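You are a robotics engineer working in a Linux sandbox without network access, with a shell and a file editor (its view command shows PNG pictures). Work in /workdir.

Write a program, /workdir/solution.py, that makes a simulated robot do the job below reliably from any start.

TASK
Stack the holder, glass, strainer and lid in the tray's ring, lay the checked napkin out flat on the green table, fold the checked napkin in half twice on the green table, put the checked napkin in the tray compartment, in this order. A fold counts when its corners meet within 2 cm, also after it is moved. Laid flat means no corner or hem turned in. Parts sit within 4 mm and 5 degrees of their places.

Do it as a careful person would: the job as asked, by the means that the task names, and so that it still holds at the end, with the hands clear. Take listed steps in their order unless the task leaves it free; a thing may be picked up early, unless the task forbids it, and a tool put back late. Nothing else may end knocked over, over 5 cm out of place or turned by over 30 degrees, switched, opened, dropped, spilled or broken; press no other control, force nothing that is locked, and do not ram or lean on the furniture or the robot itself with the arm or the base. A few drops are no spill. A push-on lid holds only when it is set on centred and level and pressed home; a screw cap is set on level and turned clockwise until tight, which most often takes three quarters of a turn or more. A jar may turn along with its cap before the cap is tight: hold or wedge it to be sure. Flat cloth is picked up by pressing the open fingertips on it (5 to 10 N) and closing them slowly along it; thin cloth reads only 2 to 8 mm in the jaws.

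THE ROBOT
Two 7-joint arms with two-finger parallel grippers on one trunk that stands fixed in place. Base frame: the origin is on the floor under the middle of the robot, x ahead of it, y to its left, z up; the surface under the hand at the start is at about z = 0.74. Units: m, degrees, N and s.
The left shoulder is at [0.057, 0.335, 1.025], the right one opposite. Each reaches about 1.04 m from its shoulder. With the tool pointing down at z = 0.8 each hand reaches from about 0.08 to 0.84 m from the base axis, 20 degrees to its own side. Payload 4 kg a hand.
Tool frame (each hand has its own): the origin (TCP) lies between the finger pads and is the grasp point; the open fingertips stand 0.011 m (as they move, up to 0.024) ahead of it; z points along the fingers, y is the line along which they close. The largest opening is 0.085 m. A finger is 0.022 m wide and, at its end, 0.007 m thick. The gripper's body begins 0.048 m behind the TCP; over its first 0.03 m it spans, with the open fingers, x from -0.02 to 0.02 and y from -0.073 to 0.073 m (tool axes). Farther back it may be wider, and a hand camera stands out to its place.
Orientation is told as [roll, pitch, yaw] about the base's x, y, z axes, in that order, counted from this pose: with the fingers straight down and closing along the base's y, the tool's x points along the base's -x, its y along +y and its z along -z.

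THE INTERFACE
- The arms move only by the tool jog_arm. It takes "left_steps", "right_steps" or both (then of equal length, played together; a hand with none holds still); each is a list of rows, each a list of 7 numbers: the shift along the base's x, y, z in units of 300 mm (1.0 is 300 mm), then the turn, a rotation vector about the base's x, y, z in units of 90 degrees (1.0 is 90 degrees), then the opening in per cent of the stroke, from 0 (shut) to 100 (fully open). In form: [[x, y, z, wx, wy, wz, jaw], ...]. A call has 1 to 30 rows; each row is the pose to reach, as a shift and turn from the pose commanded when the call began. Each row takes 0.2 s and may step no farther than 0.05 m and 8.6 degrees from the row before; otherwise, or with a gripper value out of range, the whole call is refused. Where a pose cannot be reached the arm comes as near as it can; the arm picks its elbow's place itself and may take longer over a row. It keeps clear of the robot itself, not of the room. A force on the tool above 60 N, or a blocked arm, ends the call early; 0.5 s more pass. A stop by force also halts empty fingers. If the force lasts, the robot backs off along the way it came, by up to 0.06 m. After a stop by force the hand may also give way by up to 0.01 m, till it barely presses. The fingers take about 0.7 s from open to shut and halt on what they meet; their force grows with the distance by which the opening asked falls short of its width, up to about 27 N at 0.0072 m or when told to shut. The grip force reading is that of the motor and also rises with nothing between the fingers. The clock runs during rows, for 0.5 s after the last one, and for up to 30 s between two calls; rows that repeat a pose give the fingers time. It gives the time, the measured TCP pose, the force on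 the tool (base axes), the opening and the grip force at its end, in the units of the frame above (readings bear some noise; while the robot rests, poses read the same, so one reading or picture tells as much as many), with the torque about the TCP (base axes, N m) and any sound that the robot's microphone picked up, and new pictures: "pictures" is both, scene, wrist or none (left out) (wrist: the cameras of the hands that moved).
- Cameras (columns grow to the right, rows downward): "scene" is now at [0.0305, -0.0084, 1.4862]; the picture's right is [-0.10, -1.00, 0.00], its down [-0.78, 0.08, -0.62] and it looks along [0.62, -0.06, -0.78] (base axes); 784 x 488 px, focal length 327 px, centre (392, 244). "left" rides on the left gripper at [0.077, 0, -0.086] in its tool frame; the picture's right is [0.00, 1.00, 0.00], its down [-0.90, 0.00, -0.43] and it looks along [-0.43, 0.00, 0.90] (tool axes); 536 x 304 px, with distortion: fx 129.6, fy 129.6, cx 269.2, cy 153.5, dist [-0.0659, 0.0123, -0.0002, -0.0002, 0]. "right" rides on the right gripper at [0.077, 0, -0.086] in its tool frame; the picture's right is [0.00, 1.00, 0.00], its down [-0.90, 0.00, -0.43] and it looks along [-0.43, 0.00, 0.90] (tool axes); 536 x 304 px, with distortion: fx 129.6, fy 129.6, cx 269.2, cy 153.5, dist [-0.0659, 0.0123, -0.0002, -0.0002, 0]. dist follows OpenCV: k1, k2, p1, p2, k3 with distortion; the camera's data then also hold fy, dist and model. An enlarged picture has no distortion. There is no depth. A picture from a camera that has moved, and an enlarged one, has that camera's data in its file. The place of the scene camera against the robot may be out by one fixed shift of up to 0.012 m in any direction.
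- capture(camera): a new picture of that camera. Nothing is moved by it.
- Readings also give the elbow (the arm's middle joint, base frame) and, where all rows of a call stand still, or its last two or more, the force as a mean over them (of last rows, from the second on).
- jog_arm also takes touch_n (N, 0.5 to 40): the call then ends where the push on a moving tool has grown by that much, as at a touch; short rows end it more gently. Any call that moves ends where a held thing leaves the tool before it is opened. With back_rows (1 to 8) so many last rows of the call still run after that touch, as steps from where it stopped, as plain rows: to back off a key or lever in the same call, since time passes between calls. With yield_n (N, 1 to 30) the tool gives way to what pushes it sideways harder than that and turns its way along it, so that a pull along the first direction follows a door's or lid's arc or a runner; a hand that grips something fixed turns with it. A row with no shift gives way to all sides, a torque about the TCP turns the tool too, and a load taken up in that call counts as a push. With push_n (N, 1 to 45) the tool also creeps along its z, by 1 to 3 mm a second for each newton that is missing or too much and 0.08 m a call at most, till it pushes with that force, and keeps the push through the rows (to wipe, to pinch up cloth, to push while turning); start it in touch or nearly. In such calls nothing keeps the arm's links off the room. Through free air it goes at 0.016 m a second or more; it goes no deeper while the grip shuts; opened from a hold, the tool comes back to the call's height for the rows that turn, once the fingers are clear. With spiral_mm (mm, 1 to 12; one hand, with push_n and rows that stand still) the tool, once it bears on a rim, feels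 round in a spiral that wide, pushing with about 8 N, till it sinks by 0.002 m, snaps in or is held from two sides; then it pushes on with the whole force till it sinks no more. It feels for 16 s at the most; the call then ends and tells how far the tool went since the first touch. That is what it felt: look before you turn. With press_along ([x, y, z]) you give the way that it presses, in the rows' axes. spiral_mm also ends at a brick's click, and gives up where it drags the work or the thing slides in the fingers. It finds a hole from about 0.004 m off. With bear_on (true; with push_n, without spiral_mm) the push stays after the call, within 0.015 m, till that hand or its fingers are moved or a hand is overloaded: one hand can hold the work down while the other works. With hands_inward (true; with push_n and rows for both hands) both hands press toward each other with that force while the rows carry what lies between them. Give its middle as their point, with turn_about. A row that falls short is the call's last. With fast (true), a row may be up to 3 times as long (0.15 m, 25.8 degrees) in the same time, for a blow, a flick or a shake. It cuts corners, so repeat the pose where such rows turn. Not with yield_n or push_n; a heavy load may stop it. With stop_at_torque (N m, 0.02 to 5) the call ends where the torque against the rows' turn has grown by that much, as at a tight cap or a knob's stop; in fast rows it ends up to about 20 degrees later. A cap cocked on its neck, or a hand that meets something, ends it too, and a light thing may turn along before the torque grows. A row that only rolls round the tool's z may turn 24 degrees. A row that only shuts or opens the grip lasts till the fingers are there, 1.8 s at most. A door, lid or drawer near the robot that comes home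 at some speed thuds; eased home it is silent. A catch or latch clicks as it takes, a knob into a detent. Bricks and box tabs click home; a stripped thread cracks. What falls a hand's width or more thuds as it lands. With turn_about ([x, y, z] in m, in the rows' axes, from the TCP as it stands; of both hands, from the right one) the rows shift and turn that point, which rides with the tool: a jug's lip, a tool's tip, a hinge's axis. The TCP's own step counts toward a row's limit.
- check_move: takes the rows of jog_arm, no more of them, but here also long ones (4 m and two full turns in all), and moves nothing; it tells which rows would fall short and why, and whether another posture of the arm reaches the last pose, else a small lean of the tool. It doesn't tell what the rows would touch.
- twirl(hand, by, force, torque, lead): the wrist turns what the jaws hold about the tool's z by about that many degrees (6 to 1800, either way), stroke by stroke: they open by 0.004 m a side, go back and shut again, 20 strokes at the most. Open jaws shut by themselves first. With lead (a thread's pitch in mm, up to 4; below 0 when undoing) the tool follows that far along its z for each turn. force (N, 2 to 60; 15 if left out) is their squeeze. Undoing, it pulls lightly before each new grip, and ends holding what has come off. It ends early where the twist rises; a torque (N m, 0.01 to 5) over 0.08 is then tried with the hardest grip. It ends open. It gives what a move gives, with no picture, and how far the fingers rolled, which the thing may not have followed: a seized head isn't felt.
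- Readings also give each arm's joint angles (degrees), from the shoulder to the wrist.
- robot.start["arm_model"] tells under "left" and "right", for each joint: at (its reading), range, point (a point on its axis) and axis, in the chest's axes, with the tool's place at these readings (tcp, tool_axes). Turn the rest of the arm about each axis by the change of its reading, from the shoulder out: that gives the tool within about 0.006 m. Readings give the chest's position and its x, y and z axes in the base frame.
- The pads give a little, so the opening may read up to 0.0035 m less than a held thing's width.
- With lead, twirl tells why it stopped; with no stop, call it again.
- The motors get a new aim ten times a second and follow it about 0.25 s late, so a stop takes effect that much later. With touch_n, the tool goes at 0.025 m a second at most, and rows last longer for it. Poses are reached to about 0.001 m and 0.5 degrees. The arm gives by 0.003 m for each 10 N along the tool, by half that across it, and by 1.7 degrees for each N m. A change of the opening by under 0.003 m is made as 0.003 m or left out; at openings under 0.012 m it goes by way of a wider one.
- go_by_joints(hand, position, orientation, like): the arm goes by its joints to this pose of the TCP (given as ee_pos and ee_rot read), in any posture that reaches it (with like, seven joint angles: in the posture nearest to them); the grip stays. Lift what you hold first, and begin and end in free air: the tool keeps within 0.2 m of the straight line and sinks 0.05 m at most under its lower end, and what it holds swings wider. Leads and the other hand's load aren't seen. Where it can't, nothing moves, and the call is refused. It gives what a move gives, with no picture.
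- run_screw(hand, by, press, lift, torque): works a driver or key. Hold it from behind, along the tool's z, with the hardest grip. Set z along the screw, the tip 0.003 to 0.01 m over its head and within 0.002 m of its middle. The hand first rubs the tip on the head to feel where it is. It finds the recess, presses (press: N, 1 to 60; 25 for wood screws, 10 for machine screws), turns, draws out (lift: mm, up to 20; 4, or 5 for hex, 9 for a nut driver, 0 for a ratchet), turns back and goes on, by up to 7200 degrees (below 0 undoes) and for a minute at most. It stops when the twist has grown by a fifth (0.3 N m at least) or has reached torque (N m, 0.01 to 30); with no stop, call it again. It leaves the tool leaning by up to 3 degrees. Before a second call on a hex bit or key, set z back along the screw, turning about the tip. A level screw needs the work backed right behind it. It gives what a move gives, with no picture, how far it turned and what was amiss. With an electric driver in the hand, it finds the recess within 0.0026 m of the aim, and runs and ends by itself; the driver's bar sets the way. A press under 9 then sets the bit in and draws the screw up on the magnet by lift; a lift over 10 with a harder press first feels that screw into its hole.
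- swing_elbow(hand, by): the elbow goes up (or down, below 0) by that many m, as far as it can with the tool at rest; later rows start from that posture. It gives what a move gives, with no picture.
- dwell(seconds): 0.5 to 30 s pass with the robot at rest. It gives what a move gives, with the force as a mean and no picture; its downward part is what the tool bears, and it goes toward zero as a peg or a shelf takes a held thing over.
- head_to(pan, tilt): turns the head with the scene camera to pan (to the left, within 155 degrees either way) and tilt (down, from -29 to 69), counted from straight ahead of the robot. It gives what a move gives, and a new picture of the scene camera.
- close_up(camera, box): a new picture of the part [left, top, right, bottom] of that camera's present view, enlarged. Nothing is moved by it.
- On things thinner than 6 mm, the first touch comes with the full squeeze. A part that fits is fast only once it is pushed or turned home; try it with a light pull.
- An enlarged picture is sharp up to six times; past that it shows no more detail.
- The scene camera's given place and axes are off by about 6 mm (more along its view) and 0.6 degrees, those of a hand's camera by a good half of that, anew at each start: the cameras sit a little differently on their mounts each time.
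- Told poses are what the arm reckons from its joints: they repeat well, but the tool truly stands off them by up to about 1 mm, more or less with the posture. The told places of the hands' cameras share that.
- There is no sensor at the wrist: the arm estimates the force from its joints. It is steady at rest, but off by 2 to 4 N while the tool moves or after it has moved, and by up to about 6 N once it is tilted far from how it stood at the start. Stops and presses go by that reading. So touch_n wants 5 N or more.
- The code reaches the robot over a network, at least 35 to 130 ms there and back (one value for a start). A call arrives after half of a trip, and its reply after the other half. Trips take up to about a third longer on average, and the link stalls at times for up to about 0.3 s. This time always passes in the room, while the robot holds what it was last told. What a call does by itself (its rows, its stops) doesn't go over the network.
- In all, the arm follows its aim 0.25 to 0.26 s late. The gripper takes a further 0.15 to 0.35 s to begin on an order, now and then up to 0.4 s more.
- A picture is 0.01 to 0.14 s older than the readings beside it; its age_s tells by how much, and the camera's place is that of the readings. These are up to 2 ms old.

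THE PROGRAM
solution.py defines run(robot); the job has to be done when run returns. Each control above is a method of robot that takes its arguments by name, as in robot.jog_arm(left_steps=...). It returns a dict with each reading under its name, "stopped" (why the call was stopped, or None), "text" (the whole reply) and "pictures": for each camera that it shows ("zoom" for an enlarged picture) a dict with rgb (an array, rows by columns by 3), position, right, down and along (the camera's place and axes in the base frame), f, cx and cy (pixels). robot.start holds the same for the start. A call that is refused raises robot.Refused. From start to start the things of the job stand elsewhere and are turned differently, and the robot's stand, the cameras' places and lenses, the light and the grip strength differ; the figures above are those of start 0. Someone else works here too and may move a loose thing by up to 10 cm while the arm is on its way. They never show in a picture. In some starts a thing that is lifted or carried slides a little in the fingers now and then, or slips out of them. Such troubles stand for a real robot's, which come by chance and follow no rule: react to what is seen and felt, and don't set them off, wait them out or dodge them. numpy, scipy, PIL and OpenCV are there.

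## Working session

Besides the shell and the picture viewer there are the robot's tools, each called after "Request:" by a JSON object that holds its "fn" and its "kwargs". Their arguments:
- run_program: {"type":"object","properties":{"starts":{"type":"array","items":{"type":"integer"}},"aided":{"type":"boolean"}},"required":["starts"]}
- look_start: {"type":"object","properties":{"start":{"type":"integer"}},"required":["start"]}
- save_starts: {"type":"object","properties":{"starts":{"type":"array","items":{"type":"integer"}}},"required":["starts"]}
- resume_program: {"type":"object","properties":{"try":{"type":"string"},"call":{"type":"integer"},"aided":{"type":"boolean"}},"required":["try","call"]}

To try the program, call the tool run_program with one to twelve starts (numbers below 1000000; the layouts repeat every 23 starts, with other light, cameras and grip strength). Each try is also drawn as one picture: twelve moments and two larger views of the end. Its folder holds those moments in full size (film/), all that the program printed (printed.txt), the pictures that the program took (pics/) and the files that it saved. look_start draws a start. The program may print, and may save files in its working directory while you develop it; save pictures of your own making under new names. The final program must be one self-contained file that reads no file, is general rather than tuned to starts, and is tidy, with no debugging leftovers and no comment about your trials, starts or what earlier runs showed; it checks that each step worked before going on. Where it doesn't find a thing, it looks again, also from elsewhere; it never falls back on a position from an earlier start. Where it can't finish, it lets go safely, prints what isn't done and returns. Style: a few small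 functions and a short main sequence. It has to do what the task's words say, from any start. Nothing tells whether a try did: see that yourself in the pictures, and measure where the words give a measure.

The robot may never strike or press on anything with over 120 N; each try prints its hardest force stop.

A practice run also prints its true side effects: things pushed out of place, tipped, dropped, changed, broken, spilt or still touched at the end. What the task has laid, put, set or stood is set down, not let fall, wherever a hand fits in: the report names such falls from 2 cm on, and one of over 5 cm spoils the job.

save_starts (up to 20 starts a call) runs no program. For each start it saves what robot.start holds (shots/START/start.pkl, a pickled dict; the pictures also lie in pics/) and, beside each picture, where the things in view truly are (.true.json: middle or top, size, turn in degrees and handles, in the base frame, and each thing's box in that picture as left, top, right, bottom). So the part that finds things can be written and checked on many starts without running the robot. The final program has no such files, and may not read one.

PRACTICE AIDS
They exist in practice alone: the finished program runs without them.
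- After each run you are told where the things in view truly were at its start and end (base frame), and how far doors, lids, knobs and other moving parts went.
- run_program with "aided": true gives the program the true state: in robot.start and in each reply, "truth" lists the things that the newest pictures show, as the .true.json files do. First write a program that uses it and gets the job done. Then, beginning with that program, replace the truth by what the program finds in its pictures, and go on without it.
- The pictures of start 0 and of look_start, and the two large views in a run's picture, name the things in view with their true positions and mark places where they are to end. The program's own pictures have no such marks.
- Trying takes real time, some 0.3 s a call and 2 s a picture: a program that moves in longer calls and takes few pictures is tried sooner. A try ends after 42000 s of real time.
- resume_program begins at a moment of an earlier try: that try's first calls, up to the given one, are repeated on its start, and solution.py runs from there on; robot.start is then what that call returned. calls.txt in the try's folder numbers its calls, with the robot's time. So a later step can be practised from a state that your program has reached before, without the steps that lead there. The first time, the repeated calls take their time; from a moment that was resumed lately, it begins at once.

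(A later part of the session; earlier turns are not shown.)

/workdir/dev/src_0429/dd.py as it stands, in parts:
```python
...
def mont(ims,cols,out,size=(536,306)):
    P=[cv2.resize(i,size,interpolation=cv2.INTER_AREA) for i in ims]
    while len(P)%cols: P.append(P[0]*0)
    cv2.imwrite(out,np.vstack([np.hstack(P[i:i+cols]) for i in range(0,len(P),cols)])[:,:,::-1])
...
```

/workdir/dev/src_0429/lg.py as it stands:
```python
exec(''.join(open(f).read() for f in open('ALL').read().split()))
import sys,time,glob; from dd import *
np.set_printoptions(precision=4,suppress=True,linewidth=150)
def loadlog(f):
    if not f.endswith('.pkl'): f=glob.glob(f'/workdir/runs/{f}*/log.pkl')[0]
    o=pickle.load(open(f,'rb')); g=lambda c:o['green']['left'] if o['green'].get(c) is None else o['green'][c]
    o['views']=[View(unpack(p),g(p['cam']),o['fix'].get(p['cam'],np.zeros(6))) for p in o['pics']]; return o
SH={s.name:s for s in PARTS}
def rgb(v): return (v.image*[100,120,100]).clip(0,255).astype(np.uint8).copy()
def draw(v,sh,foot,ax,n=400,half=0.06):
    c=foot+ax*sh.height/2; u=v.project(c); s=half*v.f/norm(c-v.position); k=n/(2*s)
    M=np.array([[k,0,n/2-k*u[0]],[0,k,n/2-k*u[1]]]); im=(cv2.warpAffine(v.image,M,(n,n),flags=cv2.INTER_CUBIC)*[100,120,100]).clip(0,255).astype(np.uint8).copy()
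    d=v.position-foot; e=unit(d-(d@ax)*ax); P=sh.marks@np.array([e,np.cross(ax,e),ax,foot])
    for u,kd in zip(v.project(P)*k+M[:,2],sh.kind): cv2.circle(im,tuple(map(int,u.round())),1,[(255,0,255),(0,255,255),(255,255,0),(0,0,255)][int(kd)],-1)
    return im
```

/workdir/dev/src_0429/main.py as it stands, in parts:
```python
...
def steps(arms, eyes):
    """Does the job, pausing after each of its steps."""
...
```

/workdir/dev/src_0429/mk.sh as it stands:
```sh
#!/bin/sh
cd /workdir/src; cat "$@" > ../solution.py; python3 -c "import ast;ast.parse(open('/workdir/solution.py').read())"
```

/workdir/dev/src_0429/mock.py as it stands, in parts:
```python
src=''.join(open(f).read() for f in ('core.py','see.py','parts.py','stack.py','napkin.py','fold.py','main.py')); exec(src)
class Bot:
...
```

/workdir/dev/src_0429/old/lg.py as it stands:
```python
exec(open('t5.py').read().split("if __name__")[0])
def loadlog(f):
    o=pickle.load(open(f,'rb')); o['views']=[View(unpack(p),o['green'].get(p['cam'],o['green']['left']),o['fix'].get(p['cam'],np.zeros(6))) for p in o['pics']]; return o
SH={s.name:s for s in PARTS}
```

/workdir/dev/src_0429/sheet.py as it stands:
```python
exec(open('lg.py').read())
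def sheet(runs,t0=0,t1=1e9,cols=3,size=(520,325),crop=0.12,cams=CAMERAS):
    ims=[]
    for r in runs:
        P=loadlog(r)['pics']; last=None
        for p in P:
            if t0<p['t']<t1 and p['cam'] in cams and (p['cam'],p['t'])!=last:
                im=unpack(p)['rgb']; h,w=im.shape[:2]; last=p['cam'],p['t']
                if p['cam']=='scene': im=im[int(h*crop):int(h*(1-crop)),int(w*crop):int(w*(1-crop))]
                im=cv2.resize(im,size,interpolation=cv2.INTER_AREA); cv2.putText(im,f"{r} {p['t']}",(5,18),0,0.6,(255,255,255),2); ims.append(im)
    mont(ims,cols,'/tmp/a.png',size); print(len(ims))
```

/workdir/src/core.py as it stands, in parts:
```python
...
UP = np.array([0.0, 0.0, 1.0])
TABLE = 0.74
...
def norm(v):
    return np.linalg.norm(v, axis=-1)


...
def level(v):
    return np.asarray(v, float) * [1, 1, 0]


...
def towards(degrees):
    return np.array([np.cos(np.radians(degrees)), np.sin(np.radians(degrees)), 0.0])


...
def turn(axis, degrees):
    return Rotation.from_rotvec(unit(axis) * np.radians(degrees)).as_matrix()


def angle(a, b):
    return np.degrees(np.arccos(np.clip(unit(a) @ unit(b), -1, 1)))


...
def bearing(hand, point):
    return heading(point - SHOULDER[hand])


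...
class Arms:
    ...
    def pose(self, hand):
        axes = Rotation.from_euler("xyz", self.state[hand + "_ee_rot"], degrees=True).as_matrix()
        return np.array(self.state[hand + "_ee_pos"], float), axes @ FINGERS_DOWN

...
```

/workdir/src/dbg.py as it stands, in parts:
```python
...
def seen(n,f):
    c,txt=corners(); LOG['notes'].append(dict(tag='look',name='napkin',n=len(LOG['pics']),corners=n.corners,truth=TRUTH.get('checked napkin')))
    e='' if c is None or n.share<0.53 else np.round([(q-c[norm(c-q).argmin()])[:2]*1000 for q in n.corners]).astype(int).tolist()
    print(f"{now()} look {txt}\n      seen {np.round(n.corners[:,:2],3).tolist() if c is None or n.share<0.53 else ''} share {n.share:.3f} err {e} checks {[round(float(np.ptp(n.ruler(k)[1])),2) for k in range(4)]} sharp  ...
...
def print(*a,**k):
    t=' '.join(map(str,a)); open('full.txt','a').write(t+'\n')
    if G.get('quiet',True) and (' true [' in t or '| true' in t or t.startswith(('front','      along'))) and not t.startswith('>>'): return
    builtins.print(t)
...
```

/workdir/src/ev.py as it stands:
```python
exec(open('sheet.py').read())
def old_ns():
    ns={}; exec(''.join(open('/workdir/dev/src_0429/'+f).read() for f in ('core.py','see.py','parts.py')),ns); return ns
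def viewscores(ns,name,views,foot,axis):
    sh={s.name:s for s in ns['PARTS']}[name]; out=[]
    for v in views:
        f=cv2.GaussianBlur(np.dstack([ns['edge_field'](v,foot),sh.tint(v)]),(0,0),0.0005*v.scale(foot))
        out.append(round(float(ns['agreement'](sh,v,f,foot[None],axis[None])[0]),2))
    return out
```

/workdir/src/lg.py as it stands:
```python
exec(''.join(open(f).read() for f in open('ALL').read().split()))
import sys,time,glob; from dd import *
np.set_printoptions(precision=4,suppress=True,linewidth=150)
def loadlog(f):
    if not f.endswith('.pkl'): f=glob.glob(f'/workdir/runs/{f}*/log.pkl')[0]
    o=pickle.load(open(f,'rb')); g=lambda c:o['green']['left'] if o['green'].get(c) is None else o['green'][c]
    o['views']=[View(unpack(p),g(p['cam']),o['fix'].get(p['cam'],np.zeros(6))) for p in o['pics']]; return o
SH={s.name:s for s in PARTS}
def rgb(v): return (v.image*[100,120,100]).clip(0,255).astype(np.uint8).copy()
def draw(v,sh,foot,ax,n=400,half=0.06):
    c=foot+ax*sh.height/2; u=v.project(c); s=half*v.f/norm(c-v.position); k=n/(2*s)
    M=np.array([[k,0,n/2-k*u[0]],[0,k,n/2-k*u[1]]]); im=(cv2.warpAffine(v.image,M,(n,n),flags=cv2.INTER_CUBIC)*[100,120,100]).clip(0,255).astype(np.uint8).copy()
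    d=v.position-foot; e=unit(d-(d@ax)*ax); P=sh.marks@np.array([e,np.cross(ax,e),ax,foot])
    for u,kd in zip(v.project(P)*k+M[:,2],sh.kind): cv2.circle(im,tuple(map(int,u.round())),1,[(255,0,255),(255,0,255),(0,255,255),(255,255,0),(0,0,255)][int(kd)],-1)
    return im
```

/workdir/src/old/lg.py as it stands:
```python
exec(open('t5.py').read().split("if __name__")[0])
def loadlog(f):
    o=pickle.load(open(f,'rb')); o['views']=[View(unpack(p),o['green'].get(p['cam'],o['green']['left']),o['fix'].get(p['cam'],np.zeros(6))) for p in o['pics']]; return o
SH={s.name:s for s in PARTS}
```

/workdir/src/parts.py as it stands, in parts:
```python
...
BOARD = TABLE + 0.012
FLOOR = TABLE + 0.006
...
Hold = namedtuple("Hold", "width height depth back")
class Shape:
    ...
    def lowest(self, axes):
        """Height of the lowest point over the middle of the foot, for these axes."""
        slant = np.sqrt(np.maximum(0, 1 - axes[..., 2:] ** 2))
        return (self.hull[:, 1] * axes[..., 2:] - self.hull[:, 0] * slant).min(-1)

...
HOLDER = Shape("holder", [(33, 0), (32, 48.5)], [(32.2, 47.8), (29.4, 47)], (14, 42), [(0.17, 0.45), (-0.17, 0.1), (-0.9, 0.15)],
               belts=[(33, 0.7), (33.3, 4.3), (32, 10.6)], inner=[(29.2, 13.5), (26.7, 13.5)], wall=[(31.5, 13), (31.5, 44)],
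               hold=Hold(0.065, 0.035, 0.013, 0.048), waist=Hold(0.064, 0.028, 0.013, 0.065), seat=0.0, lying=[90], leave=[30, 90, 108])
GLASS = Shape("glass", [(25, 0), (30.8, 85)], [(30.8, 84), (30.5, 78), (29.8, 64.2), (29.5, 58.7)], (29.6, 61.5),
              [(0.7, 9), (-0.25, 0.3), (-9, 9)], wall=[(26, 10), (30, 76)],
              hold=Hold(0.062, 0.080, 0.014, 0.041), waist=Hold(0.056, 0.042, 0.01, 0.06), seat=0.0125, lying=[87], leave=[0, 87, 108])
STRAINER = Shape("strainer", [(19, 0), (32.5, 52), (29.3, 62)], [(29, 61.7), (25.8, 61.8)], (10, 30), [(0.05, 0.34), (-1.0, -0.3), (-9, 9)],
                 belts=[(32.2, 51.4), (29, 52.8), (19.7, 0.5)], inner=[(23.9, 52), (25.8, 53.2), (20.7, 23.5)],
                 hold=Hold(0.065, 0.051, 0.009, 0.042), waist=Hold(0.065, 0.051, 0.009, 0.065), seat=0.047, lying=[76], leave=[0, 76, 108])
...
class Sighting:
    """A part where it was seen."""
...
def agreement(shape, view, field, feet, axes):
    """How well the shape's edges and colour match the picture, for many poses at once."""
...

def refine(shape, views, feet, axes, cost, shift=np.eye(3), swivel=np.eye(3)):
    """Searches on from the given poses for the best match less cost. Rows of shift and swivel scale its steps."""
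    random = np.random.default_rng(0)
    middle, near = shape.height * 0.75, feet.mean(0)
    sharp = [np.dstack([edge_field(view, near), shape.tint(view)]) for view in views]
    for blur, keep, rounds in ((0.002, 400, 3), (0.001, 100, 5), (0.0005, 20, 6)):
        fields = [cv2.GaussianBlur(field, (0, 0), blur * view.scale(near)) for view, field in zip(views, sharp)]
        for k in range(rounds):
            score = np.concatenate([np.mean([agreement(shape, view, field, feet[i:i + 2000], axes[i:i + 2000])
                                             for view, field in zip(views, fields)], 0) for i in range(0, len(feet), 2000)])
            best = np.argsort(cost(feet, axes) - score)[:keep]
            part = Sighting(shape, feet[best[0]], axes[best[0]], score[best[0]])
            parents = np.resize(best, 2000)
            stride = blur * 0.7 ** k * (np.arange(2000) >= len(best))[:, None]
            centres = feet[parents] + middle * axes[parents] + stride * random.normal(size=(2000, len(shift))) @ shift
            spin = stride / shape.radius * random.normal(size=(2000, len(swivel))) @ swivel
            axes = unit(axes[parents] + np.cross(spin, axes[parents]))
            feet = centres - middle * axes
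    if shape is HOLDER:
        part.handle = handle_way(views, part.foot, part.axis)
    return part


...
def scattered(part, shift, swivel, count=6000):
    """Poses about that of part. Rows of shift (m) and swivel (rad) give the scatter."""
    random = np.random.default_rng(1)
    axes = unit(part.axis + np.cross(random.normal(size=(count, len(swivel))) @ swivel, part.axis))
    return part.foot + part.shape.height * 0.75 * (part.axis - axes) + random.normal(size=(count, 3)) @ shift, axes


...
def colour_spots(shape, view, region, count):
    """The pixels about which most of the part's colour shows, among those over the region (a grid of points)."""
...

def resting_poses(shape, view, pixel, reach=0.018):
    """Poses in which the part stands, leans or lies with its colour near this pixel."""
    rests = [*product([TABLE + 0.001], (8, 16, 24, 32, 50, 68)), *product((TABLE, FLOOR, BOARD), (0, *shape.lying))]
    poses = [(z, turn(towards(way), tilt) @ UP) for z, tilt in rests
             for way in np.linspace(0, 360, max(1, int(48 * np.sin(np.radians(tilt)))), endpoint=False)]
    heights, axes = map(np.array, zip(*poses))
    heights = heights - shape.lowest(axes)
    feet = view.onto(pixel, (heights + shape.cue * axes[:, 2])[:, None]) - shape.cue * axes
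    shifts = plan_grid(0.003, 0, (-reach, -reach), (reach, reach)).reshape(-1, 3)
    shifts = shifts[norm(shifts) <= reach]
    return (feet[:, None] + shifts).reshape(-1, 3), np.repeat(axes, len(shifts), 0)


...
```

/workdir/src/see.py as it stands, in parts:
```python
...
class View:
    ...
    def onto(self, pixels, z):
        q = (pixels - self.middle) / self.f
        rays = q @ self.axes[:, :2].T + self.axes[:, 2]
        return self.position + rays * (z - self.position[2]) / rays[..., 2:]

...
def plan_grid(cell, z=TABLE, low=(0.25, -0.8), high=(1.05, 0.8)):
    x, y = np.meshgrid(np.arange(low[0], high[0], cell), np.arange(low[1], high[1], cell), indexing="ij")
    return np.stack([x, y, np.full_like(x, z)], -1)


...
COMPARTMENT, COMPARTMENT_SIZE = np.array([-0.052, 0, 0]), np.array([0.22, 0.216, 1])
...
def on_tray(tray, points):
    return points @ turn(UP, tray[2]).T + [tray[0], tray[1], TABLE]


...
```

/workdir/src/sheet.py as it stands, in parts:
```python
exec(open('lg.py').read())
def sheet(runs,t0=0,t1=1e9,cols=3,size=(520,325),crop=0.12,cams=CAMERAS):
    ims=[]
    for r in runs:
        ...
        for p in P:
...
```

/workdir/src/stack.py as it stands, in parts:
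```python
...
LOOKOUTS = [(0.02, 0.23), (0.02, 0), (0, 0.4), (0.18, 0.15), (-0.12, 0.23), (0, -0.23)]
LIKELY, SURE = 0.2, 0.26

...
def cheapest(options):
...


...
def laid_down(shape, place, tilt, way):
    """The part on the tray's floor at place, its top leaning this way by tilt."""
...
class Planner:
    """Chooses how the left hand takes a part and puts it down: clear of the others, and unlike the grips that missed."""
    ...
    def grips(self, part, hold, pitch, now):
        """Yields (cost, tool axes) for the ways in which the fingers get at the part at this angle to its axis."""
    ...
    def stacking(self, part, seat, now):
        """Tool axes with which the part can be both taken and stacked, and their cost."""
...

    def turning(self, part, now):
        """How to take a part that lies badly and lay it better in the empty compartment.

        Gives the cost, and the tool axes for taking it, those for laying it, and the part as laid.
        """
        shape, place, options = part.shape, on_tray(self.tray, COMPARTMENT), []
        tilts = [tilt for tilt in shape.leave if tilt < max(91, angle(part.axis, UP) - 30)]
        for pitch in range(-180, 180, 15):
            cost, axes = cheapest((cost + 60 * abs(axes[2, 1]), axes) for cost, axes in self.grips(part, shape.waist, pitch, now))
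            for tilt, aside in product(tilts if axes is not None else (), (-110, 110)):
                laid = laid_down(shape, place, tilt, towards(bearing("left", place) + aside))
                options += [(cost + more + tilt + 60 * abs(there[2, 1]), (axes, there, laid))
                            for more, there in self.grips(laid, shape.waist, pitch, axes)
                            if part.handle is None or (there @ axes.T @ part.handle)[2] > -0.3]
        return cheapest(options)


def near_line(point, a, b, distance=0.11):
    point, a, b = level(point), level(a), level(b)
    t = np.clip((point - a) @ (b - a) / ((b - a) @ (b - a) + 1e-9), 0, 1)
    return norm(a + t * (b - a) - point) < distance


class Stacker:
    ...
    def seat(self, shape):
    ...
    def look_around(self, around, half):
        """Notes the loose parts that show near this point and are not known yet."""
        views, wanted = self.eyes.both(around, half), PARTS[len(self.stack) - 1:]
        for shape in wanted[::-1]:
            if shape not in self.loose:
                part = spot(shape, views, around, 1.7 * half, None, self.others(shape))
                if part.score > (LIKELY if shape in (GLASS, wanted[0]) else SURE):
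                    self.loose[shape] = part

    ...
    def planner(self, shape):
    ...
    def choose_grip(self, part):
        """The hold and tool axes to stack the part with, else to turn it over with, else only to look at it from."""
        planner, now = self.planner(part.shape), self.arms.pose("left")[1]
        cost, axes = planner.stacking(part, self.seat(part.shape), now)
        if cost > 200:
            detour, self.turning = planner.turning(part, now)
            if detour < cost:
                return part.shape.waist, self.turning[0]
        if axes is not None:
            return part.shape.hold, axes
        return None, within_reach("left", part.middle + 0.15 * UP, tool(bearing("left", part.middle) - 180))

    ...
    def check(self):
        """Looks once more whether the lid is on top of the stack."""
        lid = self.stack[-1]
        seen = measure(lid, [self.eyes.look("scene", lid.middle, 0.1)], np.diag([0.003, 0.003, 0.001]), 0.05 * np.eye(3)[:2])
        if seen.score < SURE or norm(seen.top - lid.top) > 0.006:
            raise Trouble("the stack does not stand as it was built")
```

View /tmp/a.png

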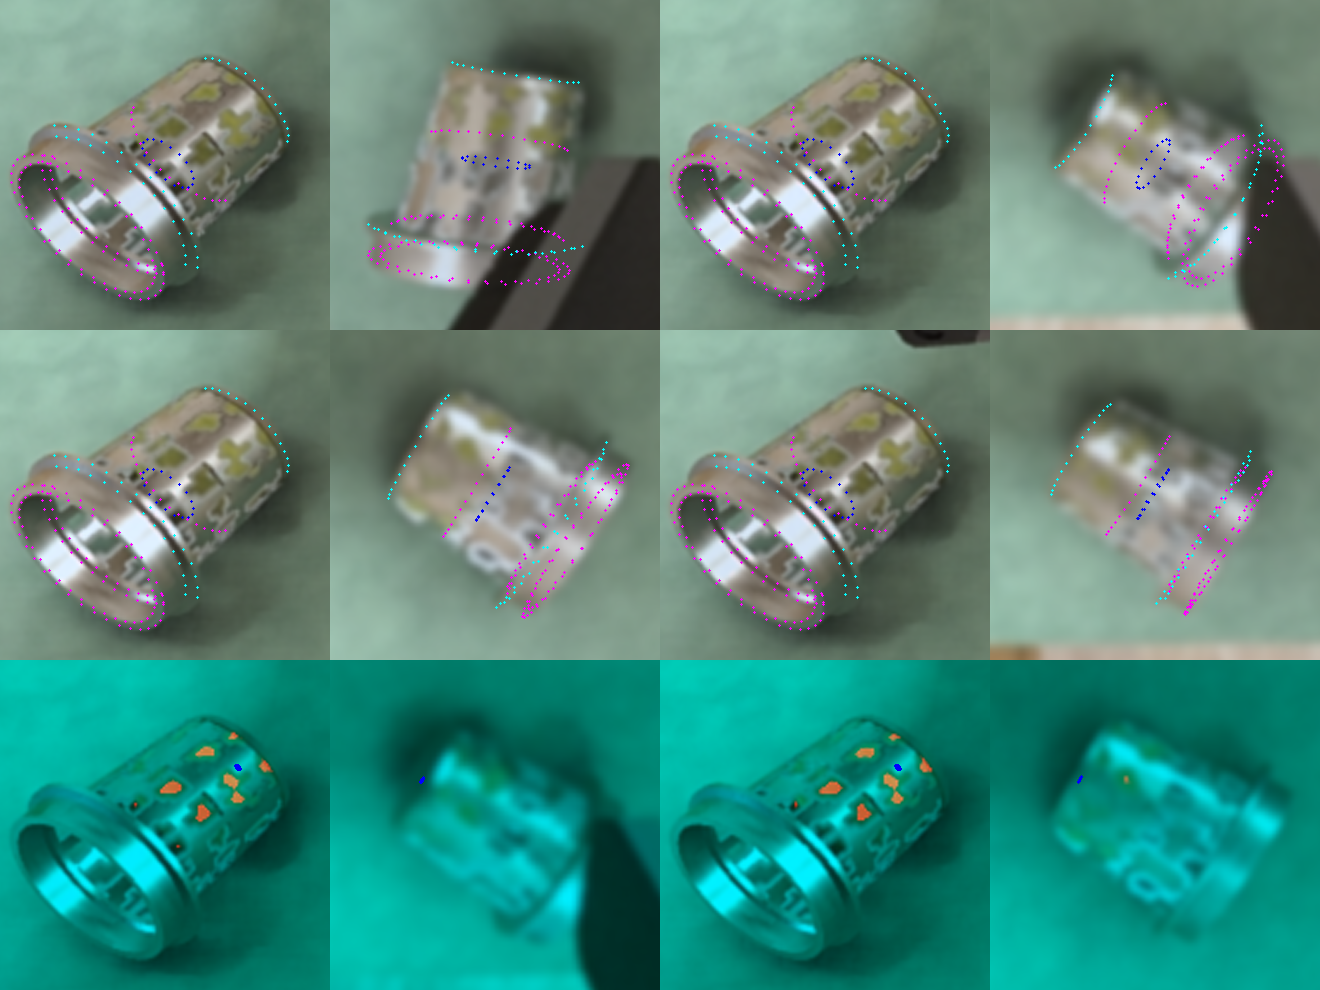

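```bash
cd /workdir/src; python3 - <<'EOF'
s=open('parts.py').read()
s=s.replace("Hold(0.056, 0.042, 0.01, 0.06)","Hold(0.059, 0.042, 0.01, 0.06)")
s=s.replace("""            score = np.concatenate([np.mean([agreement(shape, view, field, feet[i:i + 2000], axes[i:i + 2000])
                                             for view, field in zip(views, fields)], 0) for i in range(0, len(feet), 2000)])
            best = np.argsort(cost(feet, axes) - score)[:keep]
            part = Sighting(shape, feet[best[0]], axes[best[0]], score[best[0]])
""","""            scores = np.hstack([[agreement(shape, view, field, feet[i:i + 2000], axes[i:i + 2000])
                                 for view, field in zip(views, fields)] for i in range(0, len(feet), 2000)])
            best = np.argsort(cost(feet, axes) - scores.mean(0))[:keep]
            part = Sighting(shape, feet[best[0]], axes[best[0]], np.percentile(scores[:, best[0]], trust))
""")
s=s.replace("""def refine(shape, views, feet, axes, cost, shift=np.eye(3), swivel=np.eye(3)):
    \"\"\"Searches on from the given poses for the best match less cost. Rows of shift and swivel scale its steps.\"\"\"
""","""def refine(shape, views, feet, axes, cost, shift=np.eye(3), swivel=np.eye(3), trust=50):
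    \"\"\"Searches on from the given poses for the best match less cost. Rows of shift and swivel scale its steps.

    With trust over 50 the score leans to the better view, as the other one may be blocked.
    \"\"\"
""")
a=s.index('def resting_poses')
s=s[:a]+'''def resting_poses(shape, view, pixel, rests, reach):
    """Poses of the part with its colour within reach of this pixel, for each of the rests (surface height, tilt)."""
    poses = [(z, turn(towards(way), tilt) @ UP) for z, tilt in rests
             for way in np.linspace(0, 360, max(1, int(48 * np.sin(np.radians(tilt)))), endpoint=False)]
    heights, axes = map(np.array, zip(*poses))
    feet = view.onto(pixel, (heights - shape.lowest(axes) + shape.cue * axes[:, 2])[:, None]) - shape.cue * axes
    shifts = plan_grid(0.003, 0, (-reach, -reach), (reach, reach)).reshape(-1, 3)
    shifts = shifts[norm(shifts) <= reach]
    return (feet[:, None] + shifts).reshape(-1, 3), np.repeat(axes, len(shifts), 0)


def spot(shape, views, around, half, last=None, others=()):
    """The best match for a part at rest within half (m) of around, or where it was last; clear of the others."""
    region = plan_grid(0.005, TABLE, around[:2] - half, around[:2] + half)
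    spots = [(view, pixel) for view in views for pixel in colour_spots(shape, view, region, 2 if last else 3)]
    others = [other for other in others if not last or norm(level(other.middle - last.middle)) > 0.04]
    highest = max(BOARD, last.foot[2] + shape.lowest(last.axis)) if last else BOARD

    def cost(feet, axes):
        low, middles = feet[:, 2] + shape.lowest(axes), feet + axes * shape.height / 2
        crowded = sum(norm(level(middles - other.middle)) < 0.04 for other in others)
        return 10 * np.maximum(0, np.maximum(TABLE - low, low - highest) - 0.001) + 0.3 * np.minimum(norm(level(axes)), 0.07) + crowded

    standing = [*product((TABLE, FLOOR, BOARD), [0]), *product([TABLE], (8, 16, 24, 32))]
    fallen = [*product((TABLE, FLOOR, BOARD), shape.lying), *product([TABLE + 0.003], (50, 68, 100))]
    best = Sighting(shape, around, UP, 0.0)
    for rests, reach in ((standing, 0.018), (fallen, 0.024)):
        poses = [resting_poses(shape, view, pixel, rests, reach) for view, pixel in spots]
        poses += [scattered(last, 0.004 * np.eye(3), 0.15 * np.eye(3))] if last else []
        if poses and best.score < 0.38:
            best = max(best, refine(shape, views, *map(np.vstack, zip(*poses)), cost, trust=70), key=lambda part: part.score)
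    return best
'''
open('parts.py','w').write(s)
s=open('stack.py').read()
s=s.replace("if part.score > (LIKELY if shape in (GLASS, wanted[0]) else SURE):","if part.score > (0.8 * LIKELY if shape is wanted[0] else SURE):")
s=s.replace("LIKELY, SURE = 0.2, 0.26","LIKELY, SURE = 0.2, 0.28")
s=s.replace("seen.score < SURE or norm(seen.top","seen.score < 0.26 or norm(seen.top")
a=s.index('    def turning'); b=s.index('def near_line')
s=s[:a]+'''    def turning(self, part, seat, now):
        """How to take a part that lies badly and lay it better in the empty compartment.

        Gives the cost, and the tool axes for taking it, those for laying it, and the part as laid.
        """
        shape, place, options = part.shape, on_tray(self.tray, COMPARTMENT), []
        takes = {pitch: cheapest((cost + 60 * abs(axes[2, 1]), axes) for cost, axes in self.grips(part, shape.waist, pitch, now))
                 for pitch in range(-180, 180, 15)}
        for tilt, aside in product(shape.leave, (-135, -105, -75, 75, 105, 135)):
            if tilt < max(91, angle(part.axis, UP) - 30):
                way = towards(bearing("left", place) + aside)
                laid, rested = laid_down(shape, place, tilt, way), laid_down(shape, place, shape.lying[0] * (tilt > 70), way)
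                after = tilt + min(200, self.stacking(rested, seat, now)[0]) - 100
                options += [(cost + more + after + 60 * abs(there[2, 1]), (axes, there, laid))
                            for pitch, (cost, axes) in takes.items() if axes is not None
                            for more, there in self.grips(laid, shape.waist, pitch, axes)
                            if part.handle is None or (there @ axes.T @ part.handle)[2] > -0.3]
        return cheapest(options)


'''+s[b:]
s=s.replace('''        planner, now = self.planner(part.shape), self.arms.pose("left")[1]
        cost, axes = planner.stacking(part, self.seat(part.shape), now)''','''        planner, seat, now = self.planner(part.shape), self.seat(part.shape), self.arms.pose("left")[1]
        cost, axes = planner.stacking(part, seat, now)''').replace("planner.turning(part, now)","planner.turning(part, seat, now)").replace(" - 100\n","\n").replace("if detour < cost:","if detour < cost + 30:")
open('stack.py','w').write(s)
EOF
python3 - <<'EOF'
exec(open('ev.py').read())
o=loadlog('064_start115'); N=[n for n in o['notes'] if n['name']=='strainer'][-7:]
for k in range(7):
    n=N[k]; vs=o['views'][n['n']-2:n['n']]; t0=time.time(); c=vs[0].onto(vs[0].middle*0+np.array(vs[0].image.shape[1::-1])/2,0.78)
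    p=spot(STRAINER,vs,c,0.29); print(p.middle,round(angle(p.axis,UP)),round(p.score,2),round(time.time()-t0,1))
o=loadlog('062_start48'); N=[n for n in o['notes'] if n['name']=='strainer'][3:9]
for n in N:
    vs=o['views'][n['n']-2:n['n']]; t0=time.time(); c=vs[0].onto(np.array(vs[0].image.shape[1::-1])/2,0.78)
    p=spot(STRAINER,vs,c,0.29); print(p.middle,round(angle(p.axis,UP)),round(p.score,2),round(time.time()-t0,1))
o=loadlog('064_start116'); n=[n for n in o['notes'] if n['name']=='glass'][-1]; h=[n for n in o['notes'] if n['name']=='holder'][-1]
L=[Sighting(SH[n['name']],n['foot'],n['axis']) for n in o['notes'][1:3]]
part=Sighting(GLASS,n['foot'],n['axis']); hold=Sighting(HOLDER,h['foot'],UP,handle=towards(h['truth']['yaw']))
t=o['truth0']['tea tray']['centre']; tray=np.array([t[0],t[1],0]); t0=time.time(); P=Planner(tray,[hold],[hold]+L,[]); seat=level(h['foot'])+UP*(FLOOR+GLASS.seat)
print(part.axis,P.stacking(part,seat,n['pose'][1])[0]); c,(a,b,l)=P.turning(part,seat,n['pose'][1]); print(c,l.axis,time.time()-t0,P.stacking(l,seat,b)[0])
for d in range(0,360,30):
    l=laid_down(GLASS,on_tray(tray,COMPARTMENT),87,towards(d)); print(d,round(min(999,P.stacking(l,seat,b)[0])),end='; ')
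EOF
```

```text
[0.4989 0.3851 0.7879] 98 0.2 3.0
[0.5076 0.3924 0.7653] 76 0.19 2.8
[ 0.6017 -0.0042  0.811 ] 0 0.0 0.1
[0.4988 0.3845 0.7801] 77 0.18 2.7
[0.7602 0.1456 0.811 ] 0 0.0 0.1
[0.5065 0.3911 0.7679] 76 0.18 2.8
[ 0.5804 -0.2335  0.811 ] 0 0.0 0.1
[0.5322 0.2347 0.7733] 83 0.27 2.1
[0.5547 0.2604 0.7682] 68 0.3 2.1
[0.555  0.2606 0.7682] 68 0.28 2.3
[0.8094 0.2755 0.811 ] 0 0.0 0.1
[0.5456 0.2479 0.7782] 77 0.31 2.1
[0.5455 0.2478 0.778 ] 77 0.27 3.2
[-0.022   0.9993  0.0295] inf
154.8971613942737 [0. 0. 1.] 3.6329169273376465 21.72153856011863
0 999; 30 75; 60 77; 90 999; 120 91; 150 101; 180 97; 210 72; 240 66; 270 60; 300 63; 330 999; 
```

```bash
cd /workdir/src; sed -i 's/Hold(0.059, 0.042, 0.01, 0.06)/Hold(0.059, 0.043, 0.008, 0.06)/' parts.py; sed -i "s/^DROPS=.*/DROPS={'holder':0,'glass':0,'strainer':3,'lid':4}/" xd.py; ./mk.sh $(cat ALL) dbg.py xd.py
```

```text
(no output)
```

Request:
{"fn": "run_program", "kwargs": {"starts": [119,121], "aided": true}}

```text
start 119: the program ran to its end; ended at 223 s after 138 calls; force stops 0; side effects: none; picture: runs/065_start119/film.png
truly, at the start (base frame, m): glass holder middle [0.757, 0.297, 0.781], turned -31.0 degrees; tea glass middle [0.642, 0.241, 0.795], turned -90.0 degrees; tea strainer middle [0.559, 0.241, 0.783], turned -90.0 degrees; strainer lid middle [0.467, 0.233, 0.766], turned -126.0 degrees; checked napkin middle [0.623, -0.239, 0.751], its own corners [[0.542, -0.101, 0.741], [0.428, -0.27, 0.741], [0.712, -0.345, 0.741], [0.818, -0.202, 0.741]], 57% lying open; green table top [0.765, -0.04, 0.74], turned -90.0 degrees; tray compartment top [0.578, 0.045, 0.746], turned -90.0 degrees; narrow board middle [0.614, 0.241, 0.746], turned -90.0 degrees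; tea tray middle [0.63, 0.045, 0.75], turned -90.0 degrees
truly, at the end (base frame, m): glass holder middle [0.735, 0.032, 0.775], turned -114.0 degrees; tea glass middle [0.74, 0.045, 0.801], turned -70.0 degrees; tea strainer middle [0.607, 0.227, 0.779], turned -103.0 degrees; strainer lid middle [0.467, 0.233, 0.766], turned -126.0 degrees; checked napkin middle [0.623, -0.239, 0.751], its own corners [[0.542, -0.101, 0.741], [0.428, -0.27, 0.741], [0.712, -0.345, 0.741], [0.818, -0.202, 0.741]], 57% lying open; green table top [0.765, -0.04, 0.74], turned -90.0 degrees; tray compartment top [0.578, 0.045, 0.746], turned -90.0 degrees; narrow board middle [0.614, 0.241, 0.746], turned -90.0 degrees; tea tray middle [0.63, 0.045, 0.75], turned -90.0 degrees
truly, parts that move: shoe brush drawer slides from 0 (shut) to 192 (open) mm: 0 at the start, 0 to 0 on the way, 0 at the end; work kitchen light switch turns from 0 (shut) to 14 (open) degrees: 14 at the start, 14 to 14 on the way, 14 at the end
8.8 tray [ 0.631   0.0458 -0.0663] {'scene': [-2.3, 6.0, -14.3, 0.3, 2.3, -0.9], 'left': [-1.4, 0.8, -1.8, 1.7, 3.4, 6.1], 'right': [-0.4, 2.6, 1.4, 0.7, 0.4, 3.0]} [0.63, 0.045, 0.75]
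33.7 picked top left p=[0.7444, 0.307, 0.7886] r=[20.8, 17.1, 175.7] F=[-0.9, 1.5, 0.5] w=0.0648 g=33.5
35.8   STOP stopped in row 3 (left hand): the held thing left the tool; the commanded pose is now the measured one
35.8   ! stopped in row 3 (left hand): the held thing left the tool; the commanded pose is now the measured one
38.5 seated holder False real 136
52.3 picked top left p=[0.7362, 0.2891, 0.7918] r=[0.2, 19.9, 169.2] F=[-1.1, -1.0, 1.2] w=0.0643 g=33.1
64.5 lowered left p=[0.7409, 0.0479, 0.786] r=[0.2, 20.0, 96.9] F=[0.6, -0.8, 1.3] w=0.064 g=31.8
66.8 seated holder True real 264
79.8 picked top left p=[0.6407, 0.2415, 0.8362] r=[-0.2, 15.6, 136.5] F=[0.5, 0.7, 0.6] w=0.0608 g=33.4
92.9 lowered left p=[0.7398, 0.045, 0.8424] r=[-0.3, 15.5, 157.0] F=[0.8, -1.8, 1.0] w=0.0608 g=33.6
95.1 seated glass True real 368
107.3 picked top left p=[0.5565, 0.2416, 0.8105] r=[-0.6, 14.8, 156.9] F=[0.0, 0.1, 0.4] w=0.0643 g=33.2
107.3 DROP at [0.5564, 0.2417, 0.9229]
111.5 seated strainer False real 442
TROUBLE the hand finds no way to take the strainer
real 881.4062476158142

start 121: the program ran to its end; ended at 219 s after 122 calls; force stops 0; side effects: none; picture: runs/065_start121/film.png
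truly, at the start (base frame, m): glass holder middle [0.777, 0.372, 0.776], turned 22.0 degrees; tea glass middle [0.672, 0.272, 0.795], turned -98.0 degrees; tea strainer middle [0.592, 0.304, 0.783], turned -90.0 degrees; strainer lid middle [0.491, 0.316, 0.766], turned 114.0 degrees; checked napkin middle [0.642, -0.208, 0.751], its own corners [[0.565, -0.07, 0.741], [0.446, -0.236, 0.741], [0.729, -0.315, 0.741], [0.837, -0.173, 0.741]], 57% lying open; green table top [0.765, 0.01, 0.74], turned -90.0 degrees; tray compartment top [0.578, 0.095, 0.746], turned -90.0 degrees; tea tray middle [0.63, 0.095, 0.75], turned -90.0 degrees
truly, at the end (base frame, m): glass holder middle [0.75, 0.087, 0.775], turned -35.0 degrees; tea glass middle [0.739, 0.095, 0.801], turned -98.0 degrees; tea strainer middle [0.741, 0.164, 0.773], turned -89.0 degrees; strainer lid middle [0.491, 0.316, 0.766], turned 114.0 degrees; checked napkin middle [0.642, -0.208, 0.751], its own corners [[0.565, -0.07, 0.741], [0.446, -0.236, 0.741], [0.729, -0.315, 0.741], [0.837, -0.173, 0.741]], 57% lying open; green table top [0.765, 0.01, 0.74], turned -90.0 degrees; tray compartment top [0.578, 0.095, 0.746], turned -90.0 degrees; tea tray middle [0.63, 0.095, 0.75], turned -90.0 degrees; narrow board middle [0.647, 0.304, 0.746], turned -90.0 degrees
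truly, parts that move: work kitchen light switch turns from 0 (shut) to 14 (open) degrees: 14 at the start, 14 to 14 on the way, 14 at the end; shoe brush drawer slides from 0 (shut) to 192 (open) mm: 0 at the start, 0 to 0 on the way, 0 at the end
9.0 tray [0.6302 0.0963 0.1596] {'scene': [-7.2, 7.9, -11.2, -0.8, -8.2, -0.2], 'left': [-1.7, 0.8, 0.3, -0.7, -3.1, -2.2], 'right': [1.1, -2.5, -2.2, 3.2, 6.3, 7.2]} [0.63, 0.095, 0.75]
36.5 picked top left p=[0.7644, 0.3701, 0.7875] r=[14.4, 2.1, -138.5] F=[-1.5, -1.5, 0.7] w=0.0644 g=30.4
46.7 lowered left p=[0.7388, 0.0952, 0.7849] r=[-0.2, 14.5, 160.5] F=[-1.1, -1.5, 0.2] w=0.0644 g=30.4
49.0 seated holder True real 179
62.2 picked top left p=[0.6713, 0.272, 0.8356] r=[0.3, 16.0, 160.7] F=[-0.2, -0.3, 0.8] w=0.0604 g=31.4
73.6 lowered left p=[0.7386, 0.0935, 0.8421] r=[-0.2, 15.3, 160.6] F=[0.4, -1.3, 1.2] w=0.0604 g=30.3
76.1 seated glass True real 291
90.2 picked top left p=[0.5901, 0.3044, 0.8104] r=[-0.1, 15.1, 160.7] F=[1.0, -1.1, 2.5] w=0.0636 g=31.1
92.0 DROP at [0.7143, 0.1287, 0.9206]
95.8 seated strainer False real 366
TROUBLE the hand finds no way to take the strainer
real 828.0460157394409
```

```bash
cd /workdir/runs; grep -h -E "spot|DROP|measure|!" 065_start119/full.txt | cut -c1-130 | awk '$1>107' | head -24; echo; grep -h -E "spot|DROP|measure|!" 065_start121/full.txt | cut -c1-130 | awk '$1>91' | head -20; ls -la 065*/log.pkl; cd ../src; python3 - <<'EOF'
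exec(open('sheet.py').read())
ims=[]
for r,t0 in (('065_start119',107),('065_start121',92)):
    o=loadlog(r); N=[n for n in o['notes'] if n['name']=='strainer' and n['tag']=='spot' and o['pics'][n['n']-1]['t']>t0]
    for n in N[:4]:
        for v in o['views'][n['n']-2:n['n']]: ims.append(draw(v,STRAINER,n['foot'],n['axis'],n=330,half=0.07))
mont(ims,4,'/tmp/a.png',(330,330))
EOF
```

```text
107.3 DROP at [0.5564, 0.2417, 0.9229]
111.5 spot strainer mid [0.6071 0.2137 0.7756] tilt 104.0 sc 0.30   | true ([0.607, 0.227, 0.779], 76, -103.0)
121.4 spot strainer mid [0.596  0.2132 0.7764] tilt 104.1 sc 0.33   | true ([0.607, 0.227, 0.779], 76, -103.0)
129.2 spot strainer mid [0.5987 0.2023 0.7806] tilt 123.4 sc 0.26   | true ([0.607, 0.227, 0.779], 76, -103.0)
136.6 spot strainer mid [0.5878 0.1974 0.7814] tilt 129.7 sc 0.27   | true ([0.607, 0.227, 0.779], 76, -103.0)
144.2 spot strainer mid [0.5963 0.2065 0.7803] tilt 110.9 sc 0.28   | true ([0.607, 0.227, 0.779], 76, -103.0)
152.0 spot strainer mid [0.588  0.1974 0.7814] tilt 130.7 sc 0.26   | true ([0.607, 0.227, 0.779], 76, -103.0)
160.4 spot strainer mid [0.5814 0.1953 0.791 ] tilt 123.8 sc 0.26   | true ([0.607, 0.227, 0.779], 76, -103.0)
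168.0 spot strainer mid [0.5913 0.2139 0.7755] tilt 103.5 sc 0.27   | true ([0.607, 0.227, 0.779], 76, -103.0)
175.9 spot strainer mid [0.5984 0.2025 0.7806] tilt 123.5 sc 0.27   | true ([0.607, 0.227, 0.779], 76, -103.0)
184.2 spot strainer mid [0.5932 0.1976 0.782 ] tilt 129.7 sc 0.26   | true ([0.607, 0.227, 0.779], 76, -103.0)
192.6 spot strainer mid [0.5953 0.2136 0.7753] tilt 104.3 sc 0.31   | true ([0.607, 0.227, 0.779], 76, -103.0)
200.8 spot strainer mid [0.585  0.2023 0.7806] tilt 123.7 sc 0.27   | true ([0.607, 0.227, 0.779], 76, -103.0)
208.1 spot strainer mid [0.587  0.1972 0.7826] tilt 130.0 sc 0.27   | true ([0.607, 0.227, 0.779], 76, -103.0)
215.5 spot strainer mid [0.5958 0.206  0.7808] tilt 111.2 sc 0.28   | true ([0.607, 0.227, 0.779], 76, -103.0)
223.1 spot strainer mid [0.5866 0.1973 0.7817] tilt 130.9 sc 0.27   | true ([0.607, 0.227, 0.779], 76, -103.0)

92.0 DROP at [0.7143, 0.1287, 0.9206]
95.8 measure strainer mid [0.7374 0.0935 0.8204] tilt 1.9 sc 0.22  off [-3.6 -2.2 -3.6] | true ([0.741, 0.164, 0.773], 76, -89.0)
95.8 spot strainer mid [0.7342 0.1735 0.7652] tilt 75.2 sc 0.38   | true ([0.741, 0.164, 0.773], 76, -89.0)
104.5 spot strainer mid [0.7262 0.1547 0.7781] tilt 81.8 sc 0.34   | true ([0.741, 0.164, 0.773], 76, -89.0)
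114.1 spot strainer mid [0.734  0.1727 0.7674] tilt 74.7 sc 0.31   | true ([0.741, 0.164, 0.773], 76, -89.0)
121.3 spot strainer mid [0.7267 0.1544 0.7785] tilt 80.9 sc 0.34   | true ([0.741, 0.164, 0.773], 76, -89.0)
131.1 spot strainer mid [0.7294 0.1796 0.7657] tilt 74.5 sc 0.30   | true ([0.741, 0.164, 0.773], 76, -89.0)
138.6 spot strainer mid [0.7261 0.1546 0.7781] tilt 81.8 sc 0.35   | true ([0.741, 0.164, 0.773], 76, -89.0)
148.2 spot strainer mid [0.7339 0.1728 0.767 ] tilt 74.8 sc 0.31   | true ([0.741, 0.164, 0.773], 76, -89.0)
155.6 spot strainer mid [0.727  0.1648 0.7812] tilt 81.1 sc 0.33   | true ([0.741, 0.164, 0.773], 76, -89.0)
165.9 spot strainer mid [0.7378 0.1733 0.7654] tilt 74.9 sc 0.29   | true ([0.741, 0.164, 0.773], 76, -89.0)
173.3 spot strainer mid [0.7275 0.1545 0.7779] tilt 79.5 sc 0.34   | true ([0.741, 0.164, 0.773], 76, -89.0)
183.3 spot strainer mid [0.7331 0.1728 0.7664] tilt 74.9 sc 0.30   | true ([0.741, 0.164, 0.773], 76, -89.0)
190.8 spot strainer mid [0.7271 0.1544 0.7783] tilt 80.2 sc 0.34   | true ([0.741, 0.164, 0.773], 76, -89.0)
200.4 spot strainer mid [0.7328 0.1729 0.7664] tilt 74.9 sc 0.31   | true ([0.741, 0.164, 0.773], 76, -89.0)
208.2 spot strainer mid [0.7268 0.1544 0.7784] tilt 80.8 sc 0.34   | true ([0.741, 0.164, 0.773], 76, -89.0)
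218.0 spot strainer mid [0.7252 0.1785 0.7691] tilt 73.8 sc 0.42   | true ([0.741, 0.164, 0.773], 76, -89.0)
-rw-r--r-- 1 agent agent 29620522 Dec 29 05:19 065_start119/log.pkl
-rw-r--r-- 1 agent agent 24035831 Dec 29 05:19 065_start121/log.pkl
```

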